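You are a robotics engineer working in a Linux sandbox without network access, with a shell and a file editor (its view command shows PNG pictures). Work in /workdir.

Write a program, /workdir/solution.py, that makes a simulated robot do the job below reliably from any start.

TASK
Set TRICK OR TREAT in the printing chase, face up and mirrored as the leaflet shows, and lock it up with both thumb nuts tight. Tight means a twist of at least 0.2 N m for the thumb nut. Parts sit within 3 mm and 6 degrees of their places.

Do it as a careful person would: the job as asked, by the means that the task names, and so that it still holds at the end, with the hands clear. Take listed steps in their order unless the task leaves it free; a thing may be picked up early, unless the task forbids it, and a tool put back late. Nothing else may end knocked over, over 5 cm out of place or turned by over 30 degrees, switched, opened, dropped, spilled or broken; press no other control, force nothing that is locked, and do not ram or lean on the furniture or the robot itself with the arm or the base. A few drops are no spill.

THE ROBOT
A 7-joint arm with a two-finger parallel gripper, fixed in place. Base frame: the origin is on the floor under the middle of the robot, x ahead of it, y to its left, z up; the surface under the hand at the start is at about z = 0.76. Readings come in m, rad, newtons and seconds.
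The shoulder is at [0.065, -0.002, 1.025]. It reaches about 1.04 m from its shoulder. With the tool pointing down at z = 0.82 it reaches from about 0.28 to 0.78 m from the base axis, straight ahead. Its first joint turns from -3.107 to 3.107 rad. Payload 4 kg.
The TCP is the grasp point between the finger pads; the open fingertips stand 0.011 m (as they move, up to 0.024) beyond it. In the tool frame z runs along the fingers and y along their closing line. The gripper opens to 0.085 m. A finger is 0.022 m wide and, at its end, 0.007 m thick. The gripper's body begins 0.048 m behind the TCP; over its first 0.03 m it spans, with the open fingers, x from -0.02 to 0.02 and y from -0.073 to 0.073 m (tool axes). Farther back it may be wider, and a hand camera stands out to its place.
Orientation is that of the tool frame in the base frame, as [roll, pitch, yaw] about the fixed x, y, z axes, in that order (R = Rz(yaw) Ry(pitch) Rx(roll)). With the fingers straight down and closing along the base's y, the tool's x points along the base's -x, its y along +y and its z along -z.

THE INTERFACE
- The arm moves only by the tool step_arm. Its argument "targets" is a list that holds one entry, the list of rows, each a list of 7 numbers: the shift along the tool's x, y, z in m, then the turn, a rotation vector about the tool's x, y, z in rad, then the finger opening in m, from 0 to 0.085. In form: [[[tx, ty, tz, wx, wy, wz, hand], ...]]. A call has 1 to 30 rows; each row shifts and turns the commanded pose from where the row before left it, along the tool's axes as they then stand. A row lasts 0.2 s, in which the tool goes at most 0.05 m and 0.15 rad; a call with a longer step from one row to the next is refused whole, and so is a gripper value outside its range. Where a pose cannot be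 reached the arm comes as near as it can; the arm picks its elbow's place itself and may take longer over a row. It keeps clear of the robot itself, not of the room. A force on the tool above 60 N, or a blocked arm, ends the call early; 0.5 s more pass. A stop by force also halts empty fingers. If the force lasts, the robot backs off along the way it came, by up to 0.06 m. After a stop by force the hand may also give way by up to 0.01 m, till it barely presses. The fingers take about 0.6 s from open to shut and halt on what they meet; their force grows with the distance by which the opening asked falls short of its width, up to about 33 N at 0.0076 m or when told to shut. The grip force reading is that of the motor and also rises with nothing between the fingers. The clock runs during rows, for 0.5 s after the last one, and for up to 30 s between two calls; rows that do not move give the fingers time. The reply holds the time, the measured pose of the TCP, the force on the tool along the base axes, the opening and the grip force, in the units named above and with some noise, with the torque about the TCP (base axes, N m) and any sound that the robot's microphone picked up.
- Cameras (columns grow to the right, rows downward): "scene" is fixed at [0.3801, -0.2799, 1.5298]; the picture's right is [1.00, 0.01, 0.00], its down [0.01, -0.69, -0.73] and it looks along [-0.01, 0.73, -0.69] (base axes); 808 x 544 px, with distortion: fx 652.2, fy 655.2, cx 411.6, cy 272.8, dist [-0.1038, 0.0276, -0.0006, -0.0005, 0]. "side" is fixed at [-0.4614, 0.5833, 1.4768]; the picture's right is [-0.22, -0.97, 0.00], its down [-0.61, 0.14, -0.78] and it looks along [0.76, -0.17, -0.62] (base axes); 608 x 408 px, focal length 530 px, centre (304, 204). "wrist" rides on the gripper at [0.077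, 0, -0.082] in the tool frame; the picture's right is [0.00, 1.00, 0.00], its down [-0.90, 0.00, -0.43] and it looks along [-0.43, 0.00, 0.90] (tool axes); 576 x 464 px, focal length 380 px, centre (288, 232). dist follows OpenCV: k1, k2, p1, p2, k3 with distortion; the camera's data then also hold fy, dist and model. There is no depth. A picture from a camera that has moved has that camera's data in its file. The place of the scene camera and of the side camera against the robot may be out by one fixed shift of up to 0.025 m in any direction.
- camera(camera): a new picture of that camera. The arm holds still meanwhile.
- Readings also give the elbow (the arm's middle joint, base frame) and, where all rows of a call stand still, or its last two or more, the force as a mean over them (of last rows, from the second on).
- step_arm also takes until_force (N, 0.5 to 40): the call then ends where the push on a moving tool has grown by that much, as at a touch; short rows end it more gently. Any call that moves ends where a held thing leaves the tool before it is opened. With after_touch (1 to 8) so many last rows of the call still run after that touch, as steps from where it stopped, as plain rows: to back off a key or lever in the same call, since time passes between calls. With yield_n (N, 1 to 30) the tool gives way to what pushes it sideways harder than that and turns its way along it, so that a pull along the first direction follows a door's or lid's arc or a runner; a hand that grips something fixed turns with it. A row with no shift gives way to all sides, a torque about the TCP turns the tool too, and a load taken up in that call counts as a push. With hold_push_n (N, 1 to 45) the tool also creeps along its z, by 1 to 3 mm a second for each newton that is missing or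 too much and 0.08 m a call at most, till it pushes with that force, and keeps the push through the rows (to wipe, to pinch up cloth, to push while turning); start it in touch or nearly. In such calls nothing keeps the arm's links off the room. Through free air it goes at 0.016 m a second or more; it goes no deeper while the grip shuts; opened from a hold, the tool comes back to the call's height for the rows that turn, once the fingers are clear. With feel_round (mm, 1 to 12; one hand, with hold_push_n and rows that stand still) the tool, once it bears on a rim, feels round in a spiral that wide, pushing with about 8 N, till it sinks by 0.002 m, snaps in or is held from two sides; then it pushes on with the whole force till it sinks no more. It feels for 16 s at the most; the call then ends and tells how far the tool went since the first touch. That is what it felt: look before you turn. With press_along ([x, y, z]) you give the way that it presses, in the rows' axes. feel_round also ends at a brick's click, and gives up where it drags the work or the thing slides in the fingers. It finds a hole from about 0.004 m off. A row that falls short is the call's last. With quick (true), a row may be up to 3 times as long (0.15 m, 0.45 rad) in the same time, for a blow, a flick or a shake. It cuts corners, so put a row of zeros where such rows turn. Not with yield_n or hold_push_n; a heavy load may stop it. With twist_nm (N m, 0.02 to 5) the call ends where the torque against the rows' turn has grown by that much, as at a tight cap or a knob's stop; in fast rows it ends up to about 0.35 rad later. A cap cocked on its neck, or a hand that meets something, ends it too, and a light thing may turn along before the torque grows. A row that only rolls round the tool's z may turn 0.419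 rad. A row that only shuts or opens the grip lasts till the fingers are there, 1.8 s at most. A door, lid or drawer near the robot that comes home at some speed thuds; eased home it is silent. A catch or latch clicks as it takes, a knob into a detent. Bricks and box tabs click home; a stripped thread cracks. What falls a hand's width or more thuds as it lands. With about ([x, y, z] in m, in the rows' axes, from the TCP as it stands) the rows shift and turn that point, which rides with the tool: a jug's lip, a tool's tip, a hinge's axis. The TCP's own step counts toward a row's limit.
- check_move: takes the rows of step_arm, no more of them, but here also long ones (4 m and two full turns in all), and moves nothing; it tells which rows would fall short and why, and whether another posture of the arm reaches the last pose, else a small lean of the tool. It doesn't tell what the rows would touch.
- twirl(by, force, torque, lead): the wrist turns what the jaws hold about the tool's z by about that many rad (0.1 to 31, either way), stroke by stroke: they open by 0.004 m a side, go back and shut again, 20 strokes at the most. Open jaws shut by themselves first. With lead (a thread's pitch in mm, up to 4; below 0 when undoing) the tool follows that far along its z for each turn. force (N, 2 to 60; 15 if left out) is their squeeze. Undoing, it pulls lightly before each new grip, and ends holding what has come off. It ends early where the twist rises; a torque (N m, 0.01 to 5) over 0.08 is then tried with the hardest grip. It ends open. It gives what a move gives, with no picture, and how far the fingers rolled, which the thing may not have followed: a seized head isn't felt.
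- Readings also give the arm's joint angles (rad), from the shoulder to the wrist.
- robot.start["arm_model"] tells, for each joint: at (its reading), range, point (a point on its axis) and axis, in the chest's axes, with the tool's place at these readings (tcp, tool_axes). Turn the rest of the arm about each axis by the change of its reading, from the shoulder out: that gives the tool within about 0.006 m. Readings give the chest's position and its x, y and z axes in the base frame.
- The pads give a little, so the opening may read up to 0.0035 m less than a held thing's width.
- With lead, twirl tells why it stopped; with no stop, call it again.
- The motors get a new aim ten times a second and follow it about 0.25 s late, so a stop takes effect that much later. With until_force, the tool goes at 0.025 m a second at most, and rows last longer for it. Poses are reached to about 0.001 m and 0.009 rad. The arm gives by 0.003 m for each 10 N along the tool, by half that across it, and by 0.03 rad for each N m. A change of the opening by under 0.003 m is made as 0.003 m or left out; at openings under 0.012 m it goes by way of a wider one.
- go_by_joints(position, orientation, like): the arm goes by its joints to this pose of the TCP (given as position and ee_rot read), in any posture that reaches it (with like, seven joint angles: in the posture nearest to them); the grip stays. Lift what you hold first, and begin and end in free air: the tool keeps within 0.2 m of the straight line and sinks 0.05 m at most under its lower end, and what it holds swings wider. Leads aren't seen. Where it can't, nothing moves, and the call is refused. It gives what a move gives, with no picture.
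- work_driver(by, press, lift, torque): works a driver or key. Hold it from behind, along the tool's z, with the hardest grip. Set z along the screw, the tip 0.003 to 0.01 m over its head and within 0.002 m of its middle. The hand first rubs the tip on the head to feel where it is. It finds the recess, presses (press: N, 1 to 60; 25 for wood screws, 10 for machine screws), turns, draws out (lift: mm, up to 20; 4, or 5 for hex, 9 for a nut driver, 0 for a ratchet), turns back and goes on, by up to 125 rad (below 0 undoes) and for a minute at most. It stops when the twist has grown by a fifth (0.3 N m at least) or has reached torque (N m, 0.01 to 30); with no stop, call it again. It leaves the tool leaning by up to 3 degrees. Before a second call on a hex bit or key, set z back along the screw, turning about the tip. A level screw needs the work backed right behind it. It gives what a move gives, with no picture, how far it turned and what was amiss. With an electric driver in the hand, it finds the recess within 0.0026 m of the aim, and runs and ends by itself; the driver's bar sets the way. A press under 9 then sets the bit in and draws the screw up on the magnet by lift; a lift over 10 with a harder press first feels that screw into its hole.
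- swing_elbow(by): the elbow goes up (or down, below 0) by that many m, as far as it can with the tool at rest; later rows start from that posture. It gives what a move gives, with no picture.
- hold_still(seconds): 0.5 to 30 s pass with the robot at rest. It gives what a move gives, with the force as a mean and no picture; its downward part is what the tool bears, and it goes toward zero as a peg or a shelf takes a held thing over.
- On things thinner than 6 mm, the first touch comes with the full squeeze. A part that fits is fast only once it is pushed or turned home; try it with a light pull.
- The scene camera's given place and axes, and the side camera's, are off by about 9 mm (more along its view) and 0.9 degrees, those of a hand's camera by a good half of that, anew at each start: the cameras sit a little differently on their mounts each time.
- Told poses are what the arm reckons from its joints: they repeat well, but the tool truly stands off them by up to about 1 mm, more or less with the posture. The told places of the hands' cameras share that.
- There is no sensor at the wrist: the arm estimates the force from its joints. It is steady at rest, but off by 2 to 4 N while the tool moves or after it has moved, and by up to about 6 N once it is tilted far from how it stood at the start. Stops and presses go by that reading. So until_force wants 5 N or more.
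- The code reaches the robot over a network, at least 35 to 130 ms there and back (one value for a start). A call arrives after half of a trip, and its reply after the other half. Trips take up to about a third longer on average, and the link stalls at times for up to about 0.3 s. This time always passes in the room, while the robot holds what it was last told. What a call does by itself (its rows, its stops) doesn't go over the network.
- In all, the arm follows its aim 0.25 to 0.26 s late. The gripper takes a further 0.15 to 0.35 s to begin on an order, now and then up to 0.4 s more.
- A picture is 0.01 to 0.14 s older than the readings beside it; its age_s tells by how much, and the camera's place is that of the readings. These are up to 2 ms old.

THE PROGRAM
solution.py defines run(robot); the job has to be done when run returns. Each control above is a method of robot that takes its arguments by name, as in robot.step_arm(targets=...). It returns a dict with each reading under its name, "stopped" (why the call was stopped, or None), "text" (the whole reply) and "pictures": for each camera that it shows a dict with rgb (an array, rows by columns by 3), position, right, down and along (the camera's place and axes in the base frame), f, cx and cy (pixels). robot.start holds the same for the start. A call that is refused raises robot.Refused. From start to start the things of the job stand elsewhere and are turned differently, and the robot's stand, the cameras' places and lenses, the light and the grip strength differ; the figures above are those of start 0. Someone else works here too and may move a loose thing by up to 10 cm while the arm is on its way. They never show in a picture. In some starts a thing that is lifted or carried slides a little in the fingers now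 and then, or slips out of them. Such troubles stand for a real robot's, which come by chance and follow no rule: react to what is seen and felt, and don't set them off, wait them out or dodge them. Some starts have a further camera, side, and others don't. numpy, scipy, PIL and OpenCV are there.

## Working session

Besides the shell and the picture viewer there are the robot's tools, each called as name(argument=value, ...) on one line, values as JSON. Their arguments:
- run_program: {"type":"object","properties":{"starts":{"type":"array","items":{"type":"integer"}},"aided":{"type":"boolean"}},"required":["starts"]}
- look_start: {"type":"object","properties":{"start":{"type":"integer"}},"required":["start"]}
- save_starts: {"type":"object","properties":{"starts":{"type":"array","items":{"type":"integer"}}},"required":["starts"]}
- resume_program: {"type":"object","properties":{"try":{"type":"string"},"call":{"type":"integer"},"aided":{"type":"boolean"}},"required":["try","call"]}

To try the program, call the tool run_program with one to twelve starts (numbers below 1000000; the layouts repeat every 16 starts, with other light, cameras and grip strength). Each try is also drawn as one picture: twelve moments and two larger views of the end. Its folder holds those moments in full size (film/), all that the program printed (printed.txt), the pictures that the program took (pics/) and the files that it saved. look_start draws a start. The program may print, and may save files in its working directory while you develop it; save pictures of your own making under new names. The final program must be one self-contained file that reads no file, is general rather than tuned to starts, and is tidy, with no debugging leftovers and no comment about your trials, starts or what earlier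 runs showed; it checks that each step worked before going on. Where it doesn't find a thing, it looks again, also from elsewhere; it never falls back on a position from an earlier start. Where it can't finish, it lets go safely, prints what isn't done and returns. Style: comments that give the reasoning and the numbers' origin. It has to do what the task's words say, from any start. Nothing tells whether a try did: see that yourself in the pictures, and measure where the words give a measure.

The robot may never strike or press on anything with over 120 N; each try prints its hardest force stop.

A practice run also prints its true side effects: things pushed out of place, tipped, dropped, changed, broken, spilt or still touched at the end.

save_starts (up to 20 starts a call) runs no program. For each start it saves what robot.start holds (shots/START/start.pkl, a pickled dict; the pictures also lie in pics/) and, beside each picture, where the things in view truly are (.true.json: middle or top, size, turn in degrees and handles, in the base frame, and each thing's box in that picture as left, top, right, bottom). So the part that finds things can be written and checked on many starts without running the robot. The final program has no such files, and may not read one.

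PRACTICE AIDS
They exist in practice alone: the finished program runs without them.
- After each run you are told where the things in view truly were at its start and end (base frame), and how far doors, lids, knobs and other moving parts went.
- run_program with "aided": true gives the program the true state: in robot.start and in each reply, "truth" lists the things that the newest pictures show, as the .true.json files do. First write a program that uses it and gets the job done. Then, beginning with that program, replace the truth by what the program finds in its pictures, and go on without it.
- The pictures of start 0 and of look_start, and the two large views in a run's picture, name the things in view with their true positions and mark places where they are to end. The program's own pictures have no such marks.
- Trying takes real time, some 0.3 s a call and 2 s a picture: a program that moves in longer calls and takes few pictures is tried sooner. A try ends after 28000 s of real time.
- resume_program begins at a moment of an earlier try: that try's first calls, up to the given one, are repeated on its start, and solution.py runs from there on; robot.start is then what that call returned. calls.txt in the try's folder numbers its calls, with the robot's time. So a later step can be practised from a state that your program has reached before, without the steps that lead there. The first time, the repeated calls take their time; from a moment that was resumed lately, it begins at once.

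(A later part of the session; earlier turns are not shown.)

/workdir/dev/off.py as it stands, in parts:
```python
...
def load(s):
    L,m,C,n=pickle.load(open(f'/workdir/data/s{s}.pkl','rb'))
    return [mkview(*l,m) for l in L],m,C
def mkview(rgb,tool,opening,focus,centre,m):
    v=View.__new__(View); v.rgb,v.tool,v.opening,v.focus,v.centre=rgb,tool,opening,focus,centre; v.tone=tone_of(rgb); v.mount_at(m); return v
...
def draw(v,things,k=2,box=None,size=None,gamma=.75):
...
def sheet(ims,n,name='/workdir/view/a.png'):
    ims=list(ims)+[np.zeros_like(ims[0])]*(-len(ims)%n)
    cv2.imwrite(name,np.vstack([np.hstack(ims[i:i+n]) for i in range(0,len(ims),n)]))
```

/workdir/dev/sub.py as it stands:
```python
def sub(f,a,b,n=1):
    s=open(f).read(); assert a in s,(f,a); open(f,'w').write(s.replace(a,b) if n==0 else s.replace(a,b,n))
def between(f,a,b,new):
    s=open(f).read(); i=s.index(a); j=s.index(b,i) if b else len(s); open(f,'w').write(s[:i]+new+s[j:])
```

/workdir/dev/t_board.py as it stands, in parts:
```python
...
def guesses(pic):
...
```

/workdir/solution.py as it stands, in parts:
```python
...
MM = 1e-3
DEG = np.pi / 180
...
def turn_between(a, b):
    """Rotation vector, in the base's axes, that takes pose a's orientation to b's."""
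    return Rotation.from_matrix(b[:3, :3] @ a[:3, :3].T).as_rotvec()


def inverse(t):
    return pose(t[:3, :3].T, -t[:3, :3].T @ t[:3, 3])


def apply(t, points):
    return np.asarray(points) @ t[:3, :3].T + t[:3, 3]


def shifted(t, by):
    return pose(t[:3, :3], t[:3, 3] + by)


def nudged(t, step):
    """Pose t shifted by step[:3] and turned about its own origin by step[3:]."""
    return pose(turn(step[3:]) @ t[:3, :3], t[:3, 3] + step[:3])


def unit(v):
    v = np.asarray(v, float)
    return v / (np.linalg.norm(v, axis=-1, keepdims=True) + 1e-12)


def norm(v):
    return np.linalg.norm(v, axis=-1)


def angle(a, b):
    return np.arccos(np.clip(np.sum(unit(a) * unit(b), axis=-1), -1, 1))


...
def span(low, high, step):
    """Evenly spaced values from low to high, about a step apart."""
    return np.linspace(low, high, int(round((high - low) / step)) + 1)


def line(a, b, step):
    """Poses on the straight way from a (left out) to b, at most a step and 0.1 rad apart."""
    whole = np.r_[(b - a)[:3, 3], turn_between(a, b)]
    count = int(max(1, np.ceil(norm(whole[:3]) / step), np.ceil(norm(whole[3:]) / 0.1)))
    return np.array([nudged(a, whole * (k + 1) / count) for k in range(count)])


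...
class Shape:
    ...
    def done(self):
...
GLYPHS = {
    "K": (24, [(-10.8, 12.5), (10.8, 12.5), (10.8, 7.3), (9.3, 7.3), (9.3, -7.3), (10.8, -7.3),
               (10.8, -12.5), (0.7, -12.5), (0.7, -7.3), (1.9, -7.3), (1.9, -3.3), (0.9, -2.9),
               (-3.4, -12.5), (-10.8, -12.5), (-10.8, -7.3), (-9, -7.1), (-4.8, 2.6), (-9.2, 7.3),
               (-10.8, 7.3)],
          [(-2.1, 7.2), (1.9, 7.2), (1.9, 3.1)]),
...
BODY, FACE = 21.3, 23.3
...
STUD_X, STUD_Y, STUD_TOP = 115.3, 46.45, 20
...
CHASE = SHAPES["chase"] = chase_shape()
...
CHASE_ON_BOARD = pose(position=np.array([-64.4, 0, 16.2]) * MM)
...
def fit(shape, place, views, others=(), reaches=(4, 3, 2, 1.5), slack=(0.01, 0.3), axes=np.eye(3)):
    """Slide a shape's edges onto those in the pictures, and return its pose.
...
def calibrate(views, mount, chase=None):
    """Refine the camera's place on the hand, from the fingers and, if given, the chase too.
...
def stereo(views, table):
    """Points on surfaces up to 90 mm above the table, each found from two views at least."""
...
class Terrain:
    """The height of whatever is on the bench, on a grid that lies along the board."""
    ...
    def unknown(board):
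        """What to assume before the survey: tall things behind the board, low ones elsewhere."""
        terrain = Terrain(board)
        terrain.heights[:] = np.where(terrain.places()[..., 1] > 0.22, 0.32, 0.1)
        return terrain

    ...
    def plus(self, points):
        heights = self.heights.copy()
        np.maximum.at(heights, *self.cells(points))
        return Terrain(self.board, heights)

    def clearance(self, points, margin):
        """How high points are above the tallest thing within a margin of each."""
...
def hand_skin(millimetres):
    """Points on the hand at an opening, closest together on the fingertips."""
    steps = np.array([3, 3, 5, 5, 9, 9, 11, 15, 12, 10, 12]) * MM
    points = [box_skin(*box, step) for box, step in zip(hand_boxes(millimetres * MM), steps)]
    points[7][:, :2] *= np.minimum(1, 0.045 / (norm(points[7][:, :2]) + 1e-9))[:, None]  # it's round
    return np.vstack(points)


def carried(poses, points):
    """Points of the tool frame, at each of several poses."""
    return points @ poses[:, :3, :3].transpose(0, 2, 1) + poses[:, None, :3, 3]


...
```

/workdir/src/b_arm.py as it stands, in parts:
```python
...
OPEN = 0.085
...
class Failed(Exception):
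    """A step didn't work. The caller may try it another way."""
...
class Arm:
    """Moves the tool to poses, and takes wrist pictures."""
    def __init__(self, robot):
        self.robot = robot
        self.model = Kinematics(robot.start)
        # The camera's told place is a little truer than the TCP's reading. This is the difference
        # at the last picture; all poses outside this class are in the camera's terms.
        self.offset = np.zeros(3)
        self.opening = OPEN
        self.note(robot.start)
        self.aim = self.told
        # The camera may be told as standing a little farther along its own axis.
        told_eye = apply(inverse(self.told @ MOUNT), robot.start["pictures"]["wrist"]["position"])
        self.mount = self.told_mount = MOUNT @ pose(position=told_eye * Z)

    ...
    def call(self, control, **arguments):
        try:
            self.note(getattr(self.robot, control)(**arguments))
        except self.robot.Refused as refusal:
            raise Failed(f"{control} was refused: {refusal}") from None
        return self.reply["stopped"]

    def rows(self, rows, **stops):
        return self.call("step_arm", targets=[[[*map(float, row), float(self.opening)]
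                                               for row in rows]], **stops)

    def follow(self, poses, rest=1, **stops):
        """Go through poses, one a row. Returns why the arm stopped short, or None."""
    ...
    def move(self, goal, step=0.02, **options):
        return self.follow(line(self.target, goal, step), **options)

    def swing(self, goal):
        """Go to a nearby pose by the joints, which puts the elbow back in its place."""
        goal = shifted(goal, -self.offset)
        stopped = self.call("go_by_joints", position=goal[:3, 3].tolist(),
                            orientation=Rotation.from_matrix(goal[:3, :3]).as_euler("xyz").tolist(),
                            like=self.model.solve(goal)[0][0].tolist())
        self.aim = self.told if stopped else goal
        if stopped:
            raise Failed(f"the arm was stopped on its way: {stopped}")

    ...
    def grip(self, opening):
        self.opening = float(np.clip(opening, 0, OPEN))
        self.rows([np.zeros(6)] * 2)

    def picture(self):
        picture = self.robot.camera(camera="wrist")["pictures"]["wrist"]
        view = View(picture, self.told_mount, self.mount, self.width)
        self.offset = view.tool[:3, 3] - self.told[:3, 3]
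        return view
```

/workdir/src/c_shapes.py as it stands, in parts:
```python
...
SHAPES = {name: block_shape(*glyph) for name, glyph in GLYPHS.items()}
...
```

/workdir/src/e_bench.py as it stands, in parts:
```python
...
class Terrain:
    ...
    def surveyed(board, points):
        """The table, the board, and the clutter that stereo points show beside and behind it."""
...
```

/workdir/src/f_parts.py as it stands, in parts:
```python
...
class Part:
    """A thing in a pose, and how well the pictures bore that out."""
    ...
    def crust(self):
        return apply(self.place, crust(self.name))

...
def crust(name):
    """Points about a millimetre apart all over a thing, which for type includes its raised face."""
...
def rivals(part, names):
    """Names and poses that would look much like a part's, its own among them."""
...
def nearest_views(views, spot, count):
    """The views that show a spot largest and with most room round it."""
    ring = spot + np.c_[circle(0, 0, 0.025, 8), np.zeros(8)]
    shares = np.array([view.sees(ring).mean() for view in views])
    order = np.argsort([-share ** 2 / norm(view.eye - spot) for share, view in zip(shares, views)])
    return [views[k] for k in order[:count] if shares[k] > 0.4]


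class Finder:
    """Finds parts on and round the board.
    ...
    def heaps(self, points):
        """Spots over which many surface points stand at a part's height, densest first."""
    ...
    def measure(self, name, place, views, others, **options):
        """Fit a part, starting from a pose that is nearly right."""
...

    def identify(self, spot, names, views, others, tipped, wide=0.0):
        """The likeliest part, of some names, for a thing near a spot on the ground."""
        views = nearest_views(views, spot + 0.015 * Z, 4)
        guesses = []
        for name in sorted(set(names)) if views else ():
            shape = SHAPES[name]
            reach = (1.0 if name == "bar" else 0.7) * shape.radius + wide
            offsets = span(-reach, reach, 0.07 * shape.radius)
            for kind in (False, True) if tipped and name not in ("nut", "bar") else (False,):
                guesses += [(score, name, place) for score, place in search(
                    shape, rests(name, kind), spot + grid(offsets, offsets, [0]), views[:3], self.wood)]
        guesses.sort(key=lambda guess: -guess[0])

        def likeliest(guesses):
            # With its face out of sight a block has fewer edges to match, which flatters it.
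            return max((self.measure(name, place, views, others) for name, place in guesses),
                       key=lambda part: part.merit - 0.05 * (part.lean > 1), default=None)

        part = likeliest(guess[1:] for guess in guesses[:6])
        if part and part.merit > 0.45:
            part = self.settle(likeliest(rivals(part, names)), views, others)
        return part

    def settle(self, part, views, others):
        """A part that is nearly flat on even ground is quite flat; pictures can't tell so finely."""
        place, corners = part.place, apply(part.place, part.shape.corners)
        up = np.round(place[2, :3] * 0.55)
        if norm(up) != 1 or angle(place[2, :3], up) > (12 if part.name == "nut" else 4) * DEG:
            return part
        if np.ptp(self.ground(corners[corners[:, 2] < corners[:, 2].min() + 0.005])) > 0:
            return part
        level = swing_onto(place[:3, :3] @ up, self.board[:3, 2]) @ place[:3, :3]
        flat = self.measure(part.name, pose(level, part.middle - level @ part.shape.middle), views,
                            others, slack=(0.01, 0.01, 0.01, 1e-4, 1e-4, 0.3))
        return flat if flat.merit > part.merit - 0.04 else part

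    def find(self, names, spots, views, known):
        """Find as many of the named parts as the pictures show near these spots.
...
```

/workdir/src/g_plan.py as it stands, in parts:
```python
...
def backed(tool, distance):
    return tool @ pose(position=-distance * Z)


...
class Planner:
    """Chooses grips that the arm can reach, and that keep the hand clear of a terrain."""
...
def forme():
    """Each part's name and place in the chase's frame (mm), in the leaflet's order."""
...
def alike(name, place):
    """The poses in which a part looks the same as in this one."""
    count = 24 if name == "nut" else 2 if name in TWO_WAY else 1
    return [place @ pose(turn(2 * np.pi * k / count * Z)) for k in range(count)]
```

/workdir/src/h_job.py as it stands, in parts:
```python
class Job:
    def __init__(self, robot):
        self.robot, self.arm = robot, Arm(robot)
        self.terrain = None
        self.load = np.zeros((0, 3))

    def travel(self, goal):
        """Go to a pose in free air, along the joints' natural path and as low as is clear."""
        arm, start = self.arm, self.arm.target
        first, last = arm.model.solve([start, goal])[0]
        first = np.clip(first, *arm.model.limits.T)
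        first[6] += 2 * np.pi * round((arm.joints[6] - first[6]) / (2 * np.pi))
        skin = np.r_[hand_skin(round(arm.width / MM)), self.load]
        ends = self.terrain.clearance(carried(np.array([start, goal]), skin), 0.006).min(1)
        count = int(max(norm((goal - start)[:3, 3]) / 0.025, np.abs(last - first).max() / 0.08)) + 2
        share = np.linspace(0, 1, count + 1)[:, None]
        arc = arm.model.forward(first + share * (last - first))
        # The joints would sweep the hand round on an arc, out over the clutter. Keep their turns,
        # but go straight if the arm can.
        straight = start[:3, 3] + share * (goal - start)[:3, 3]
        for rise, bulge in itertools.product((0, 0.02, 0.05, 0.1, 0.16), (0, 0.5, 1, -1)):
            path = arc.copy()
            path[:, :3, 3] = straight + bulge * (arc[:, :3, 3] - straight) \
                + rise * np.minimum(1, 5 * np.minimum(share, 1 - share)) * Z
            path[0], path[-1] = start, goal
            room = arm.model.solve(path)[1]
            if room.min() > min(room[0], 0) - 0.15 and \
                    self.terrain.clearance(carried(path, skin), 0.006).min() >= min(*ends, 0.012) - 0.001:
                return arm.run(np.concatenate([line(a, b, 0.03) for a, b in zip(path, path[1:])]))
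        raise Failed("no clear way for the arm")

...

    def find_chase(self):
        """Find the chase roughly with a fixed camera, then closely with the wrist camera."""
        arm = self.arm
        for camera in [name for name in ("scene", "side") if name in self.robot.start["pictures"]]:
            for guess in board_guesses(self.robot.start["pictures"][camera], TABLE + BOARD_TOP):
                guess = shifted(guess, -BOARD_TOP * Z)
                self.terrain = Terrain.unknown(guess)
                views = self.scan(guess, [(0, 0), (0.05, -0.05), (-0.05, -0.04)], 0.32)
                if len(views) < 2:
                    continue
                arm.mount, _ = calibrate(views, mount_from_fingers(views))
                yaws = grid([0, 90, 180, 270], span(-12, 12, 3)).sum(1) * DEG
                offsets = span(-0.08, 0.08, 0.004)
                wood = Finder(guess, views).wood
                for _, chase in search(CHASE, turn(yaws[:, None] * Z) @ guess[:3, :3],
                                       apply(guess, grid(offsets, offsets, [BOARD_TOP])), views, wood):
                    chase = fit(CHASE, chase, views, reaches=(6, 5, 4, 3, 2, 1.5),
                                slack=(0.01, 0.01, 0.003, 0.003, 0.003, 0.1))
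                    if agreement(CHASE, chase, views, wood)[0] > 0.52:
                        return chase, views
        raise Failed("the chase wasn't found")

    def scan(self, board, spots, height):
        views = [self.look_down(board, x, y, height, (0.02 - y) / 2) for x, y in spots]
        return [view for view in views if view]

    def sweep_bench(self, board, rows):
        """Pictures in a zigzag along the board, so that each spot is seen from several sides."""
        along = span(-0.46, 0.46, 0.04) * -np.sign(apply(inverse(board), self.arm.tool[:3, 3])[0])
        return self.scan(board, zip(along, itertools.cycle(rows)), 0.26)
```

```bash
cd /workdir && cat > mk.sh <<'E'
#!/bin/sh
# usage: mk.sh [extra files]   (FINAL=1 strips the #DBG lines)
if [ -n "$FINAL" ]; then cat src/*.py | grep -v '#DBG' > solution.py; else cat src/*.py dev/dbg.py "$@" > solution.py; fi
python3 -c "import ast;ast.parse(open('solution.py').read())"
E
cat > dev/dbg.py <<'E'


import pickle, time
np.set_printoptions(suppress=True, linewidth=200, precision=2)
_LOG = []
def say(*a):
    with open('log.txt', 'a') as f: print(*a, file=f)
def six(a, b, axes=None):
    axes = a[:3, :3] if axes is None else axes
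    return np.r_[(b - a)[:3, 3] @ axes / MM, turn_between(a, b) @ axes / DEG].round(2)
def keep(job, tag, views, **more):
    state = dict(tag=tag, views=[(v.rgb, v.tool, v.opening, v.focus, v.centre) for v in views], mount=job.arm.mount, **more)
    with open('kept.pkl', 'ab') as f: pickle.dump(state, f)
def dump(job):
    pickle.dump(dict(mount=job.arm.mount, told_mount=job.arm.told_mount, chase=job.chase.place, wood=job.finder.wood, bench=job.bench.heights.astype(np.float16),
        loose=[(p.name, p.place, p.merit) for p in job.loose], done={k: (p.name, p.place) for k, p in job.done.items()}), open(f'state{len(job.done)}.pkl', 'wb'))
E
python3 - <<'E'
exec(open('dev/sub.py').read())
f='src/b_arm.py'
sub(f,'''        self.opening = OPEN
        self.note''','''        self.opening = OPEN
        self.gripped = None                           # the width of what is in the fingers
        self.note''')
sub(f,'''            raise Failed(f"{control} was refused: {refusal}") from None
''','''            raise Failed(f"{control} was refused: {refusal}") from None
        if self.reply["stopped"]: say("   stop", control, self.reply["stopped"], self.force) #DBG
        if self.gripped and self.width < self.gripped - 0.006:
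            self.gripped, self.aim = None, self.told
            raise Failed("the part slipped out of the fingers")
''')
sub(f,'''    def picture(self):''','''    def grasp(self, width):
        """Shut the fingers with their whole force, which takes 7.6 mm of overlap."""
        self.grip(width - 0.01)
        self.rows([np.zeros(6)] * 2)
        if not -0.005 < self.width - width < 0.004:
            raise Failed(f"the fingers shut to {self.width / MM:.0f} mm, not {width / MM:.0f}")
        self.gripped = width

    def release(self, opening):
        self.gripped = None
        self.grip(opening)
        self.rows([np.zeros(6)] * 2)

    def picture(self):''')
f='src/f_parts.py'
sub(f,'flat.merit > part.merit - 0.04','flat.merit > part.merit - 0.1')
sub(f,'''
        def likeliest(guesses):
            # With its face out of sight a block has fewer edges to match, which flatters it.
            return max((self.measure(name, place, views, others) for name, place in guesses),
                       key=lambda part: part.merit - 0.05 * (part.lean > 1), default=None)

        part = likeliest(guess[1:] for guess in guesses[:6])
        if part and part.merit > 0.45:
            part = self.settle(likeliest(rivals(part, names)), views, others)
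        return part
''','''        part = self.likeliest([guess[1:] for guess in guesses[:6]], views, others)
        if part and part.merit > 0.45:
            part = self.settle(self.likeliest(rivals(part, names), views, others), views, others)
        return part
''')
sub(f,'''    def identify(''','''    def likeliest(self, guesses, views, others, **options):
        # With its face out of sight a block has fewer edges to match, which flatters it.
        return max((self.measure(name, place, views, others, **options) for name, place in guesses),
                   key=lambda part: part.merit - 0.05 * (part.lean > 1), default=None)

    def identify(''')
f='src/h_job.py'
between(f,'class Job:','    def travel','''# ---------------------------------------------------------------------------------- the job

class Job:
    def __init__(self, robot):
        self.robot, self.arm = robot, Arm(robot)
        self.forme = forme()
        self.loose = []                               # parts that lie about
        self.done = {}                                # parts in the chase, by their index in the forme
        self.held = None                              # the part in the fingers, in the tool's frame
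        self.chase = self.board = self.finder = self.bench = self.terrain = None

    # ------------------------------------------------------------------------------ getting about

''')
sub(f,'''        skin = np.r_[hand_skin(round(arm.width / MM)), self.load]
''','''        skin = hand_skin(round(max(arm.width, arm.opening) / MM))
        if self.held:
            skin = np.r_[skin, self.held.crust[::10]]
''')
sub(f,'''    def find_chase(self):''','''    # ------------------------------------------------------------------------------ surveying

    def find_chase(self):''')
open(f,'a').write('''
    def survey(self):
        chase, views = self.find_chase()
        board = chase @ inverse(CHASE_ON_BOARD)
        self.terrain = Terrain.unknown(board)
        views += self.sweep_bench(board, (-0.08, 0.01, 0.1))
        self.arm.mount, chase = calibrate(views, self.arm.mount, chase)
        self.chase, self.board = Part("chase", chase), chase @ inverse(CHASE_ON_BOARD)
        self.finder = Finder(self.board, views)
        points = self.take_stock(views)
        for part in self.loose:                       # stereo smears things by up to 9 mm
            points = points[part.gap(points) > 0.009]
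        self.bench = Terrain.surveyed(self.board, points).plus(self.chase.crust)
        self.remap()

    def known(self, but=None):
        return [part for part in (self.chase, *self.done.values(), *self.loose) if part is not but]

    def remap(self, but=None):
        self.terrain = self.bench.plus(np.vstack([part.crust for part in self.known(but)[1:]] or [Z]))

    def missing(self):
        names = [slot.name for slot in self.forme]
        for part in self.known()[1:]:
            names.remove(part.name)
        return names

    def take_stock(self, views):
        """Check the loose parts that some pictures show, and look there for the missing ones."""
        for k, part in enumerate(self.loose):
            near = nearest_views(views, part.middle, 4)
            if len(near) > 2:
                seen = self.finder.measure(part.name, part.place, near, self.known(part))
                self.loose[k] = self.finder.settle(seen, near, self.known(part))
        self.loose = [part for part in self.loose if part.merit > 0.54]
        points = stereo(views, self.board[2, 3])
        self.loose += self.finder.find(self.missing(), self.finder.heaps(points), views, self.known())
        say("stock: missing", self.missing(), [(p.name, round(float(p.merit), 2), round(p.lean / DEG)) for p in self.loose]) #DBG
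        return points

    def look_round(self, spot):
        """Survey the bench round a spot again, far enough to find a thing moved by 10 cm."""
        x, y = apply(inverse(self.board), spot)[:2]
        offsets = zip(span(-0.12, 0.12, 0.04), itertools.cycle((-0.06, 0.06, 0)))
        self.take_stock(self.scan(self.board, [(x + dx, np.clip(y, -0.04, 0.05) + dy)
                                               for dx, dy in offsets], 0.26))
        self.remap()

    # ------------------------------------------------------------------------------ handling parts

    def choose(self, slot):
        """A part for a slot and a plan for it, or else a neighbour that has to go first."""
        for rows in ((0.09, -0.07, 0), (-0.03, 0.06, -0.11)):
            if not any(part.name == slot.name for part in self.loose):
                self.take_stock(self.sweep_bench(self.board, rows))
        parts = [part for part in self.loose if part.name == slot.name]
        goals = alike(slot.name, self.chase.place @ slot.place)
        near = [(other, []) for part in parts for other in self.loose
                if other is not part and other.gap(part.crust[::20]).min() < 0.03]
        for candidates in ([(part, goals) for part in parts], near):
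            options = []
            for part, wanted in candidates:
                self.remap(part)
                options.append((part, Planner(self.arm.model, self.terrain).plan(part, wanted)))
            self.remap()
            options = [option for option in options if option[1]]
            if options:
                return max(options, key=lambda option: (option[1].last, -option[0].lean))
        raise Failed(f"no way to take the {slot.name}" if parts else f"the {slot.name} wasn't found")

    def pick(self, part, plan):
        arm = self.arm
        arm.opening = plan.opening
        self.travel(backed(part.place @ plan.hold, BACK))
        # It may have been moved since the survey, and from here its glyph is beyond doubt.
        view = arm.picture()
        seen = self.finder.likeliest(rivals(part, GLYPHS) if part.name in GLYPHS and part.lean < 1
                                     else [(part.name, part.place)], [view], self.known(part),
                                     reaches=(8, 5, 3, 2), slack=(0.002, 0.002, 0.001, 0.004, 0.004, 0.05))
        say(f"pick {part.name} lean {part.lean / DEG:.0f} last {plan.last} tilt {angle(arm.tool[:3, 2], -Z) / DEG:.0f} t={arm.reply['time']:.0f} seen", seen.name, round(seen.merit, 2), six(part.place, seen.place, np.eye(3))) #DBG
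        keep(self, "pick", [view], parts=[(seen.name, seen.place)]) #DBG
        self.loose.remove(part)
        self.remap()
        if seen.merit < 0.5 or seen.name != part.name:
            raise Failed(f"the {part.name} isn't where it was")
        place = min(alike(part.name, seen.place), key=lambda p: norm(turn_between(p, part.place)))
        if norm(turn_between(place, part.place)) > 0.3:
            raise Failed(f"the {part.name} has been turned")
        tool = place @ plan.hold
        arm.move(backed(tool, 0.03), rest=0)
        if arm.move(tool, step=0.005, until_force=10):
            raise Failed(f"the fingers met something on their way to the {part.name}")
        say("  at grasp", six(tool, arm.tool), arm.force) #DBG
        arm.grasp(plan.width)
        say("  width", round(arm.width / MM, 1), "of", plan.width / MM, arm.force) #DBG
        self.held = Part(part.name, inverse(plan.hold))
        skin = hand_skin(round(plan.width / MM))
        for way in (unit(Z - tool[:3, 2]), -tool[:3, 2]):
            path = line(tool, shifted(tool, BACK * way), 0.008)
            if self.terrain.clearance(carried(path, skin), 0.003).min() > 0:
                break
        if arm.follow(path):
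            raise Failed(f"the {part.name} couldn't be lifted")

    def in_hand(self, view):
        """Measure the held part. The pads fix all but its slide and its turn between them."""
        name, place = self.held.name, view.tool @ self.held.place
        options = dict(slack=(0.003, 0.0005, 0.003, 0.01, 0.05, 0.01), axes=view.tool[:3, :3],
                       reaches=(6, 4, 3, 2, 1.5))
        part = self.finder.measure(name, place, [view], [], **options)
        say("  in hand", round(part.merit, 2), six(view.tool @ self.held.place, part.place, view.tool[:3, :3])) #DBG
        self.held = Part(name, inverse(view.tool) @ part.place, part.merit)
        return part

    def put_down(self, place):
        """Rest the held part on the board, and see how it came to lie."""
        arm, name = self.arm, self.held.name
        self.travel(shifted(place @ inverse(self.held.place), 0.03 * Z))
        view = arm.picture()
        self.in_hand(view)
        keep(self, "hand", [view], parts=[(name, view.tool @ self.held.place)]) #DBG
        tool = place @ inverse(self.held.place)
        arm.move(shifted(tool, 0.008 * Z), rest=0)
        arm.move(shifted(tool, -0.0005 * Z), step=0.002, until_force=6)
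        say("  down", six(tool, arm.tool, np.eye(3)), arm.force) #DBG
        self.let_go(0.012)
        views = [arm.picture()]
        part = self.finder.measure(name, place, views, self.known(), reaches=(8, 5, 3, 2))
        part = self.finder.settle(part, views, self.known())
        say("  put", round(part.merit, 2), six(place, part.place, np.eye(3))) #DBG
        keep(self, "put", views, parts=[(name, part.place)]) #DBG
        if part.merit < 0.6:
            raise Failed(f"the {name} didn't stay as it was put")
        self.loose.append(part)
        self.remap()

    def let_go(self, wider):
        arm = self.arm
        arm.release(arm.gripped + wider)
        self.held = None
        arm.move(backed(arm.target, BACK), step=0.012)

    def aim_at(self, goal):
        """The tool's pose that brings the held part to a goal in the chase's frame.

        Both are measured in one picture.
        """
        view = self.arm.picture()
        part = self.in_hand(view)
        chase = fit(CHASE, self.chase.place, [view], [(p.shape, p.place) for p in self.known()[1:] + [part]],
                    slack=(0.003, 0.003, 0.0005, 0.001, 0.001, 0.01))
        say("  chase", six(self.chase.place, chase), "part", six(chase @ goal, part.place, chase[:3, :3])) #DBG
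        keep(self, "hover", [view], parts=[(part.name, part.place), ("chase", chase)]) #DBG
        return chase @ goal @ inverse(self.held.place)

    def insert(self, slot, goal):
        arm, name = self.arm, slot.name
        goal = inverse(self.chase.place) @ goal
        along, up = self.chase.place[:3, 0], self.chase.place[:3, 2]
        rim = {"bar": 0, "lock": FACE, "nut": STUD_TOP}.get(name, 12.5) * MM - goal[2, 3]
        gap = 0.004 * along * (name in GLYPHS)
        self.travel(shifted(self.chase.place @ goal @ inverse(self.held.place),
                            gap + (0.038 - goal[2, 3]) * up))
        arm.move(shifted(self.aim_at(goal), gap + (rim + 0.003) * up), step=0.005)
        tool = self.aim_at(goal)
        axes = self.chase.place[:3, :3] #DBG
        for _ in range(3):
            arm.nudge(shifted(tool, gap + (rim + 0.002) * up))
            say("  nudged", six(shifted(tool, gap), arm.tool, axes), arm.force) #DBG
        trim = arm.target @ inverse(shifted(tool, gap + (rim + 0.002) * up))
        arm.move(trim @ shifted(tool, gap + (rim - 0.004) * up), step=0.0015, until_force=7)
        say("  entered", six(shifted(tool, gap + (rim - 0.004) * up), arm.tool, axes), arm.force) #DBG
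        if name != "nut":
            arm.move(trim @ shifted(tool, gap), step=0.002, until_force=7)
            say("  down", six(shifted(tool, gap), arm.tool, axes), arm.force) #DBG
        if name in GLYPHS:
            arm.move(trim @ shifted(tool, -0.0007 * along), step=0.0015)
            say("  slid", six(tool, arm.tool, axes), arm.force) #DBG
        self.let_go(0.007)
        view = arm.picture()
        part = self.finder.measure(name, self.chase.place @ goal, [view], self.known())
        say("  set", round(part.merit, 2), six(self.chase.place @ goal, part.place, axes)) #DBG
        keep(self, "set", [view], parts=[(part.name, part.place)]) #DBG
        return part

    def fill(self, index):
        slot = self.forme[index]
        for _ in range(6):
            part, plan = self.choose(slot)
            self.pick(part, plan)
            if plan.last:
                self.done[index] = self.insert(slot, plan.place)
                self.remap()
                return
            self.put_down(plan.place)
''')
sub('src/b_arm.py','''    def swing(self, goal):''','''    def nudge(self, goal):
        """Take up part of what friction in the joints keeps the tool from a goal."""
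        error = np.r_[(goal - self.tool)[:3, 3], turn_between(self.tool, goal)]
        return self.follow([nudged(self.target, 0.8 * error)])

    def swing(self, goal):''')
E
cat > dev/main1.py <<'E'
def run(robot):
    job=Job(robot); job.survey(); dump(job)
    for k in range(7):
        job.fill(k); dump(job)
E
./mk.sh dev/main1.py
```

```text
(no output)
```

run_program(starts=[16])

```text
start 16: the program ran to its end; ended at 419 s after 247 calls; force stops 0; side effects: none; picture: runs/012_start16/film.png
truly, at the start (base frame, m): spacing bar middle [0.571, 0.182, 0.773], turned 46.0 degrees; spacing bar middle [0.669, 0.326, 0.772], turned 88.0 degrees; wood letter block middle [0.422, 0.569, 0.775], turned -168.0 degrees; wood letter block middle [0.146, 0.544, 0.778], turned -103.0 degrees; wood letter block middle [0.233, 0.573, 0.778], turned 101.0 degrees; wood letter block middle [0.51, 0.377, 0.778], turned 65.0 degrees; wood letter block middle [0.293, 0.371, 0.778], turned -144.0 degrees; pumpkin block middle [0.523, 0.223, 0.778], turned 164.0 degrees; wood letter block middle [0.089, 0.554, 0.776], turned 128.0 degrees; wood letter block middle [0.223, 0.511, 0.778], turned 49.0 degrees; bat block middle [0.499, 0.469, 0.778], turned 62.0 degrees; wood letter block middle [0.074, 0.758, 0.772], turned -63.0 degrees; wood letter block middle [0.274, 0.672, 0.778], turned -8.0 degrees; wood letter block middle [0.607, 0.256, 0.778], turned 21.0 degrees; wood letter block middle [0.2, 0.444, 0.777], turned -72.0 degrees; wood letter block middle [0.556, 0.351, 0.778], turned 143.0 degrees
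truly, at the end (base frame, m): spacing bar middle [0.356, 0.49, 0.78], turned -45.0 degrees; spacing bar middle [0.323, 0.457, 0.78], turned 135.0 degrees; wood letter block middle [0.346, 0.533, 0.788], turned -45.0 degrees; wood letter block middle [0.361, 0.518, 0.788], turned -45.0 degrees; wood letter block middle [0.373, 0.506, 0.788], turned -45.0 degrees; wood letter block middle [0.385, 0.493, 0.788], turned -45.0 degrees; wood letter block middle [0.293, 0.371, 0.778], turned -144.0 degrees; pumpkin block middle [0.523, 0.223, 0.778], turned 164.0 degrees; wood letter block middle [0.088, 0.554, 0.776], turned 128.0 degrees; wood letter block middle [0.223, 0.511, 0.778], turned 50.0 degrees; bat block middle [0.499, 0.469, 0.778], turned 62.0 degrees; wood letter block middle [0.401, 0.479, 0.788], turned -45.0 degrees; wood letter block middle [0.274, 0.672, 0.778], turned -8.0 degrees; wood letter block middle [0.607, 0.256, 0.778], turned 21.0 degrees; wood letter block middle [0.2, 0.444, 0.777], turned -72.0 degrees; wood letter block middle [0.556, 0.351, 0.778], turned 143.0 degrees
```

```bash
cd /workdir; cat $(ls -d runs/* | tail -1)/log.txt
```

```text
stock: missing [] [('O', 0.81, 0), ('K', 0.85, 14), ('R', 0.75, 0), ('T', 0.89, 1), ('bat', 0.85, 2), ('bar', 0.87, 0), ('R', 0.81, 19), ('I', 0.84, 0), ('T', 0.83, 0), ('T', 0.9, 0), ('lock', 0.72, 0), ('A', 0.82, 0), ('E', 0.78, 0), ('C', 0.8, 0), ('nut', 0.86, 1), ('pumpkin', 0.81, 0), ('R', 0.79, 21), ('bar', 0.89, 4), ('nut', 0.75, 5)]
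pick bar lean 0 last True tilt 1 t=127 seen bar 0.92 [ 0.13  0.93 -1.26 -0.04  0.04  0.03]
  at grasp [-0.06  0.09  0.01  0.14 -0.15  0.05] [1.1 2.  0.9]
  width 16.1 of 16.0 [1.1 2.1 1. ]
  in hand 0.77 [-0.1  -0.06  0.28 -0.02 -0.06 -0.03]
  chase [-0.13  0.17  0.08 -0.01 -0.01  0.04] part [ 0.24  0.28 40.72 -0.17 -0.22  0.23]
  in hand 0.77 [ 0.17  0.09 -0.69 -0.13  0.79  0.07]
  chase [-0.15 -0.06 -0.23 -0.   -0.    0.1 ] part [0.15 0.21 6.24 0.32 0.78 0.1 ]
  nudged [-0.04 -0.52  4.44 -0.13 -0.07 -0.29] [0.  1.1 0.5]
  nudged [-0.18  0.75  4.84 -0.13 -0.01 -0.29] [-1.2  0.3  0.4]
  nudged [-0.04  0.18  4.54  0.23  0.22  0.23] [-0.3  1.5 -0.5]
  entered [ 0.44 -0.06  0.94  0.23  0.34  0.23] [-0.7  1.5  2.1]
  down [ 0.23 -0.12 -0.16  0.23  0.22  0.23] [-0.4  1.8  0. ]
  set 0.95 [-0.33  0.08 -0.97 -0.55  0.54  0.15]
pick bar lean 4 last True tilt 3 t=169 seen bar 0.91 [-0.06  0.13 -1.08  0.09  0.01  0.14]
  at grasp [ 0.39 -0.19  0.96 -0.07 -0.2  -0.17] [1.1 0.7 1.7]
  width 16.1 of 16.0 [0.7 0.6 1.4]
  in hand 0.79 [ 0.07  0.07 -0.02  0.06 -0.08 -0.25]
  chase [-0.37  0.17  0.1  -0.01  0.   -0.03] part [ 0.16  0.32 40.01  0.22 -0.16  0.41]
  in hand 0.79 [-0.06 -0.03 -0.13 -0.01  0.21  0.06]
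  chase [-0.19  0.16  0.02 -0.01  0.02 -0.04] part [-0.06 -0.17  4.88  0.11 -0.02 -0.17]
  nudged [ 0.   -0.16  5.18  0.05  0.01 -0.19] [2.  3.  0.4]
  nudged [ 0.21 -0.23  4.08  0.05 -0.04  0.33] [2.  2.1 1.4]
  nudged [-0.14  0.41  4.98 -0.12  0.25 -0.11] [ 0.4  0.8 -0.4]
  entered [ 0.05  0.59  0.78 -0.12  0.3  -0.06] [1.4 0.2 0.6]
  down [-0.01  0.66  0.18 -0.12  0.19 -0.06] [ 1.3  1.2 -1. ]
  set 0.94 [ 0.04 -0.52 -1.53 -2.2  -0.27  0.13]
pick K lean 14 last True tilt 10 t=197 seen K 0.78 [ 0.17  0.24 -0.12 -0.01  0.04  0.1 ]
  at grasp [-0.95  0.27  0.74  0.    0.15 -0.02] [-0.3  0.3  0.2]
  width 30.0 of 30.0 [-0.1  0.4  0.5]
  in hand 0.77 [-0.63 -0.01 -0.17 -0.16 -0.51 -0.06]
  chase [-0.35 -0.03  0.31 -0.01  0.01  0.08] part [ 4.38  0.23 38.11 -0.06  0.81  0.03]
  in hand 0.74 [ 0.17  0.06 -0.21 -0.11  0.1  -0.07]
  chase [-0.29 -0.11  0.36 -0.01  0.01  0.08] part [ 4.07  0.5  15.92  0.06  0.22  0.15]
  nudged [ 0.57 -0.29 15.1   0.06  0.05  0.05] [-0.6  1.1  1.7]
  nudged [-0.7   0.27 14.   -0.32 -0.13  0.12] [1.2 1.8 1.3]
  nudged [ 0.64 -0.36 15.2   0.06  0.1   0.05] [-0.1  3.2  0.5]
  entered [0.48 0.03 0.5  0.06 0.1  0.05] [0.5 2.3 1.8]
  down [0.6  0.13 0.7  0.06 0.1  0.05] [0.5 1.6 0.3]
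  slid [0.22 0.26 0.51 0.06 0.1  0.05] [-1.5 -1.3 -0.2]
  set 0.78 [-0.67 -0.32 -0.04 -0.54  1.08  0.3 ]
pick C lean 0 last True tilt 0 t=245 seen C 0.8 [-0.15 -0.23 -0.03 -0.01  0.03  0.32]
  at grasp [ 0.28 -0.08  0.34  0.08 -0.03 -0.16] [-0.3  0.6  0.2]
  width 30.0 of 30.0 [-0.4  0.6  0.2]
  in hand 0.61 [ 0.2  -0.05 -1.22  0.25 -0.26 -0.08]
  chase [-0.01  0.07  0.   -0.01  0.02 -0.07] part [ 3.1  -0.55 39.05 -0.06 -0.23  0.14]
  in hand 0.57 [ 0.33 -0.04 -0.4   0.17  0.04 -0.04]
  chase [ 0.36 -0.43 -0.62 -0.    0.02  0.26] part [ 3.23  0.36 16.63  0.06 -0.01 -0.14]
  nudged [-0.64 -0.24 14.63 -0.01  0.05 -0.17] [-1.4  1.7  1.3]
  nudged [ 0.42  0.53 14.82  0.1  -0.01 -0.23] [-1.6  1.6  0.9]
  nudged [-0.43  0.25 14.03 -0.24 -0.18  0.23] [0.3 1.1 0.9]
  entered [-0.17 -0.21 -0.47 -0.24 -0.18  0.23] [-0.2  1.2  0.5]
  down [ 0.03  0.54  1.92 -0.24 -0.18  0.23] [-1.2 -0.6  2.6]
  slid [ 0.14  0.18  1.84 -0.12 -0.24  0.11] [0.4 1.6 4.1]
  set 0.76 [ 0.68 -0.07  0.73 -1.08 -2.18  0.12]
pick I lean 0 last True tilt 0 t=290 seen I 0.89 [-0.21  0.91 -0.76  0.05  0.02 -0.07]
  at grasp [ 0.11 -0.34  0.21  0.03  0.08 -0.2 ] [-0.7  0.4  0.6]
  width 30.0 of 30.0 [-0.7  0.3  0.6]
  in hand 0.79 [ 0.53  0.04 -1.52 -0.2  -0.05  0.07]
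  chase [-0.33  0.12  0.24 -0.02  0.02  0.1 ] part [ 2.98 -0.02 38.96  0.11 -0.02  0.05]
  in hand 0.71 [-0.56  0.19  0.85 -0.18  0.03 -0.01]
  chase [-0.4   0.2   0.15 -0.01  0.02 -0.01] part [ 4.29  0.22 14.88  0.27  0.02  0.18]
  nudged [ 0.3   0.06 15.17  0.29  0.03  0.2 ] [-0.6  0.5  1.9]
  nudged [ 0.37 -0.01 14.07 -0.24 -0.26  0.2 ] [0.2 1.7 1. ]
  nudged [-0.76 -0.15 14.38 -0.13  0.37 -0.31] [-0.7  0.7  0.2]
  entered [-0.49  0.1   0.08 -0.01  0.25 -0.31] [1.3 2.1 1.1]
  down [-0.45 -0.44  0.28 -0.01  0.25 -0.31] [0.2 1.8 1.9]
  slid [ 1.01 -0.16  0.38 -0.01  0.02 -0.43] [ 2.7  0.1 -0.2]
  set 0.83 [ 2.27 -0.06  0.12 -0.41 -4.95 -0.46]
pick R lean 0 last True tilt 0 t=347 seen R 0.84 [-0.11  0.95 -0.35  0.02  0.   -0.22]
  at grasp [ 0.1   0.14  0.44  0.12  0.13 -0.02] [0.9 0.  1.5]
  width 30.0 of 30.0 [1.1 0.2 2.1]
  in hand 0.75 [ 0.08 -0.01 -0.15 -0.06  0.25  0.12]
  chase [-0.26  0.47  0.54 -0.02  0.02  0.08] part [ 4.04  0.16 37.94  0.22  0.35 -0.16]
  in hand 0.66 [-0.19  0.17  0.18 -0.19  0.11  0.18]
  chase [-0.06 -0.01  0.1  -0.    0.02  0.02] part [ 3.09  0.29 16.79  0.19 -0.14 -0.27]
  nudged [ 0.2   0.36 13.88 -0.08  0.22  0.22] [0.4 1.8 1.1]
  nudged [ 0.41  0.44 14.88 -0.08  0.22  0.22] [0.7 1.4 0.4]
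  nudged [-0.72 -0.27 14.99  0.15 -0.18 -0.29] [0.7 0.2 0.1]
  entered [-0.17 -0.73 -0.71  0.15 -0.18 -0.29] [1.8 0.9 0.6]
  down [-0.41 -0.42 -0.21  0.15 -0.18 -0.29] [0.8 0.7 0.8]
  slid [ 0.13 -0.21  0.2   0.15 -0.3  -0.4 ] [3.2 0.4 1.4]
  set 0.82 [ 1.    0.14  0.49  0.17 -3.19  0.53]
pick T lean 0 last True tilt 12 t=391 seen T 0.94 [-0.06 -0.03 -0.03 -0.02  0.   -0.04]
  at grasp [ 0.1  -0.52 -0.14 -0.03  0.   -0.31] [-0.9  0.8  0.3]
  width 30.0 of 30.0 [-0.5  1.9  1.1]
  in hand 0.76 [-0.45 -0.14  0.85  0.28  0.22 -0.13]
  chase [-0.09 -0.02  0.33 -0.01  0.02  0.09] part [ 4.41 -0.31 36.86 -0.35 -0.13  0.26]
  in hand 0.72 [ 0.09 -0.04 -0.28  0.24 -0.32 -0.1 ]
  chase [-0.25 -0.04  0.12 -0.01  0.01  0.07] part [ 3.98 -0.2  15.21 -0.2  -0.18  0.43]
  nudged [-0.14 -0.01 15.53 -0.18 -0.14 -0.14] [1.6 0.9 1.6]
  nudged [-0.07 -0.09 14.73  0.22  0.03 -0.11] [0.2 0.6 0.1]
  nudged [ 0.21  0.19 13.22 -0.18 -0.14 -0.14] [-0.3  0.8 -0.1]
  entered [ 1.11  0.52 -0.18 -0.18 -0.14 -0.14] [0.2 1.1 1. ]
  down [ 0.94  0.75 -0.38 -0.12 -0.14 -0.15] [1.8 1.6 2. ]
  slid [ 0.56  0.47 -0.57 -0.18 -0.25 -0.14] [2.2 0.5 0.2]
  set 0.95 [ 0.34  0.01 -0.09 -0.43 -0.85 -0.2 ]
```

```bash
cd /workdir && cat > dev/kept.py <<'E'
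exec(open('dev/off.py').read())
def kept(run):
    out=[]
    with open(f'/workdir/{run}/kept.pkl','rb') as f:
        while True:
            try: out.append(pickle.load(f))
            except EOFError: return out
def kview(k,i=0): return mkview(*k['views'][i],k['mount'])
if __name__=='__main__':
    K=kept(sys.argv[1])
    if len(sys.argv)==2: print(' '.join(f"{i}:{k['tag']}-{k['parts'][0][0]}" for i,k in enumerate(K)))
    else:
        idx=list(map(int,sys.argv[2:])); ims=[]
        for i in idx:
            v=kview(K[i]); ims.append(draw(v,[(SHAPES[n],p) for n,p in K[i]['parts']],k=1.25,box=np.array([88,60,400,400])))
        sheet(ims,3)
E
python3 dev/kept.py runs/012_start16; rm -f view/a.png; python3 dev/kept.py runs/012_start16 2 13 14 18 19 26
```

```text
0:pick-bar 1:hover-bar 2:hover-bar 3:set-bar 4:pick-bar 5:hover-bar 6:hover-bar 7:set-bar 8:pick-K 9:hover-K 10:hover-K 11:set-K 12:pick-C 13:hover-C 14:hover-C 15:set-C 16:pick-I 17:hover-I 18:hover-I 19:set-I 20:pick-R 21:hover-R 22:hover-R 23:set-R 24:pick-T 25:hover-T 26:hover-T 27:set-T
```

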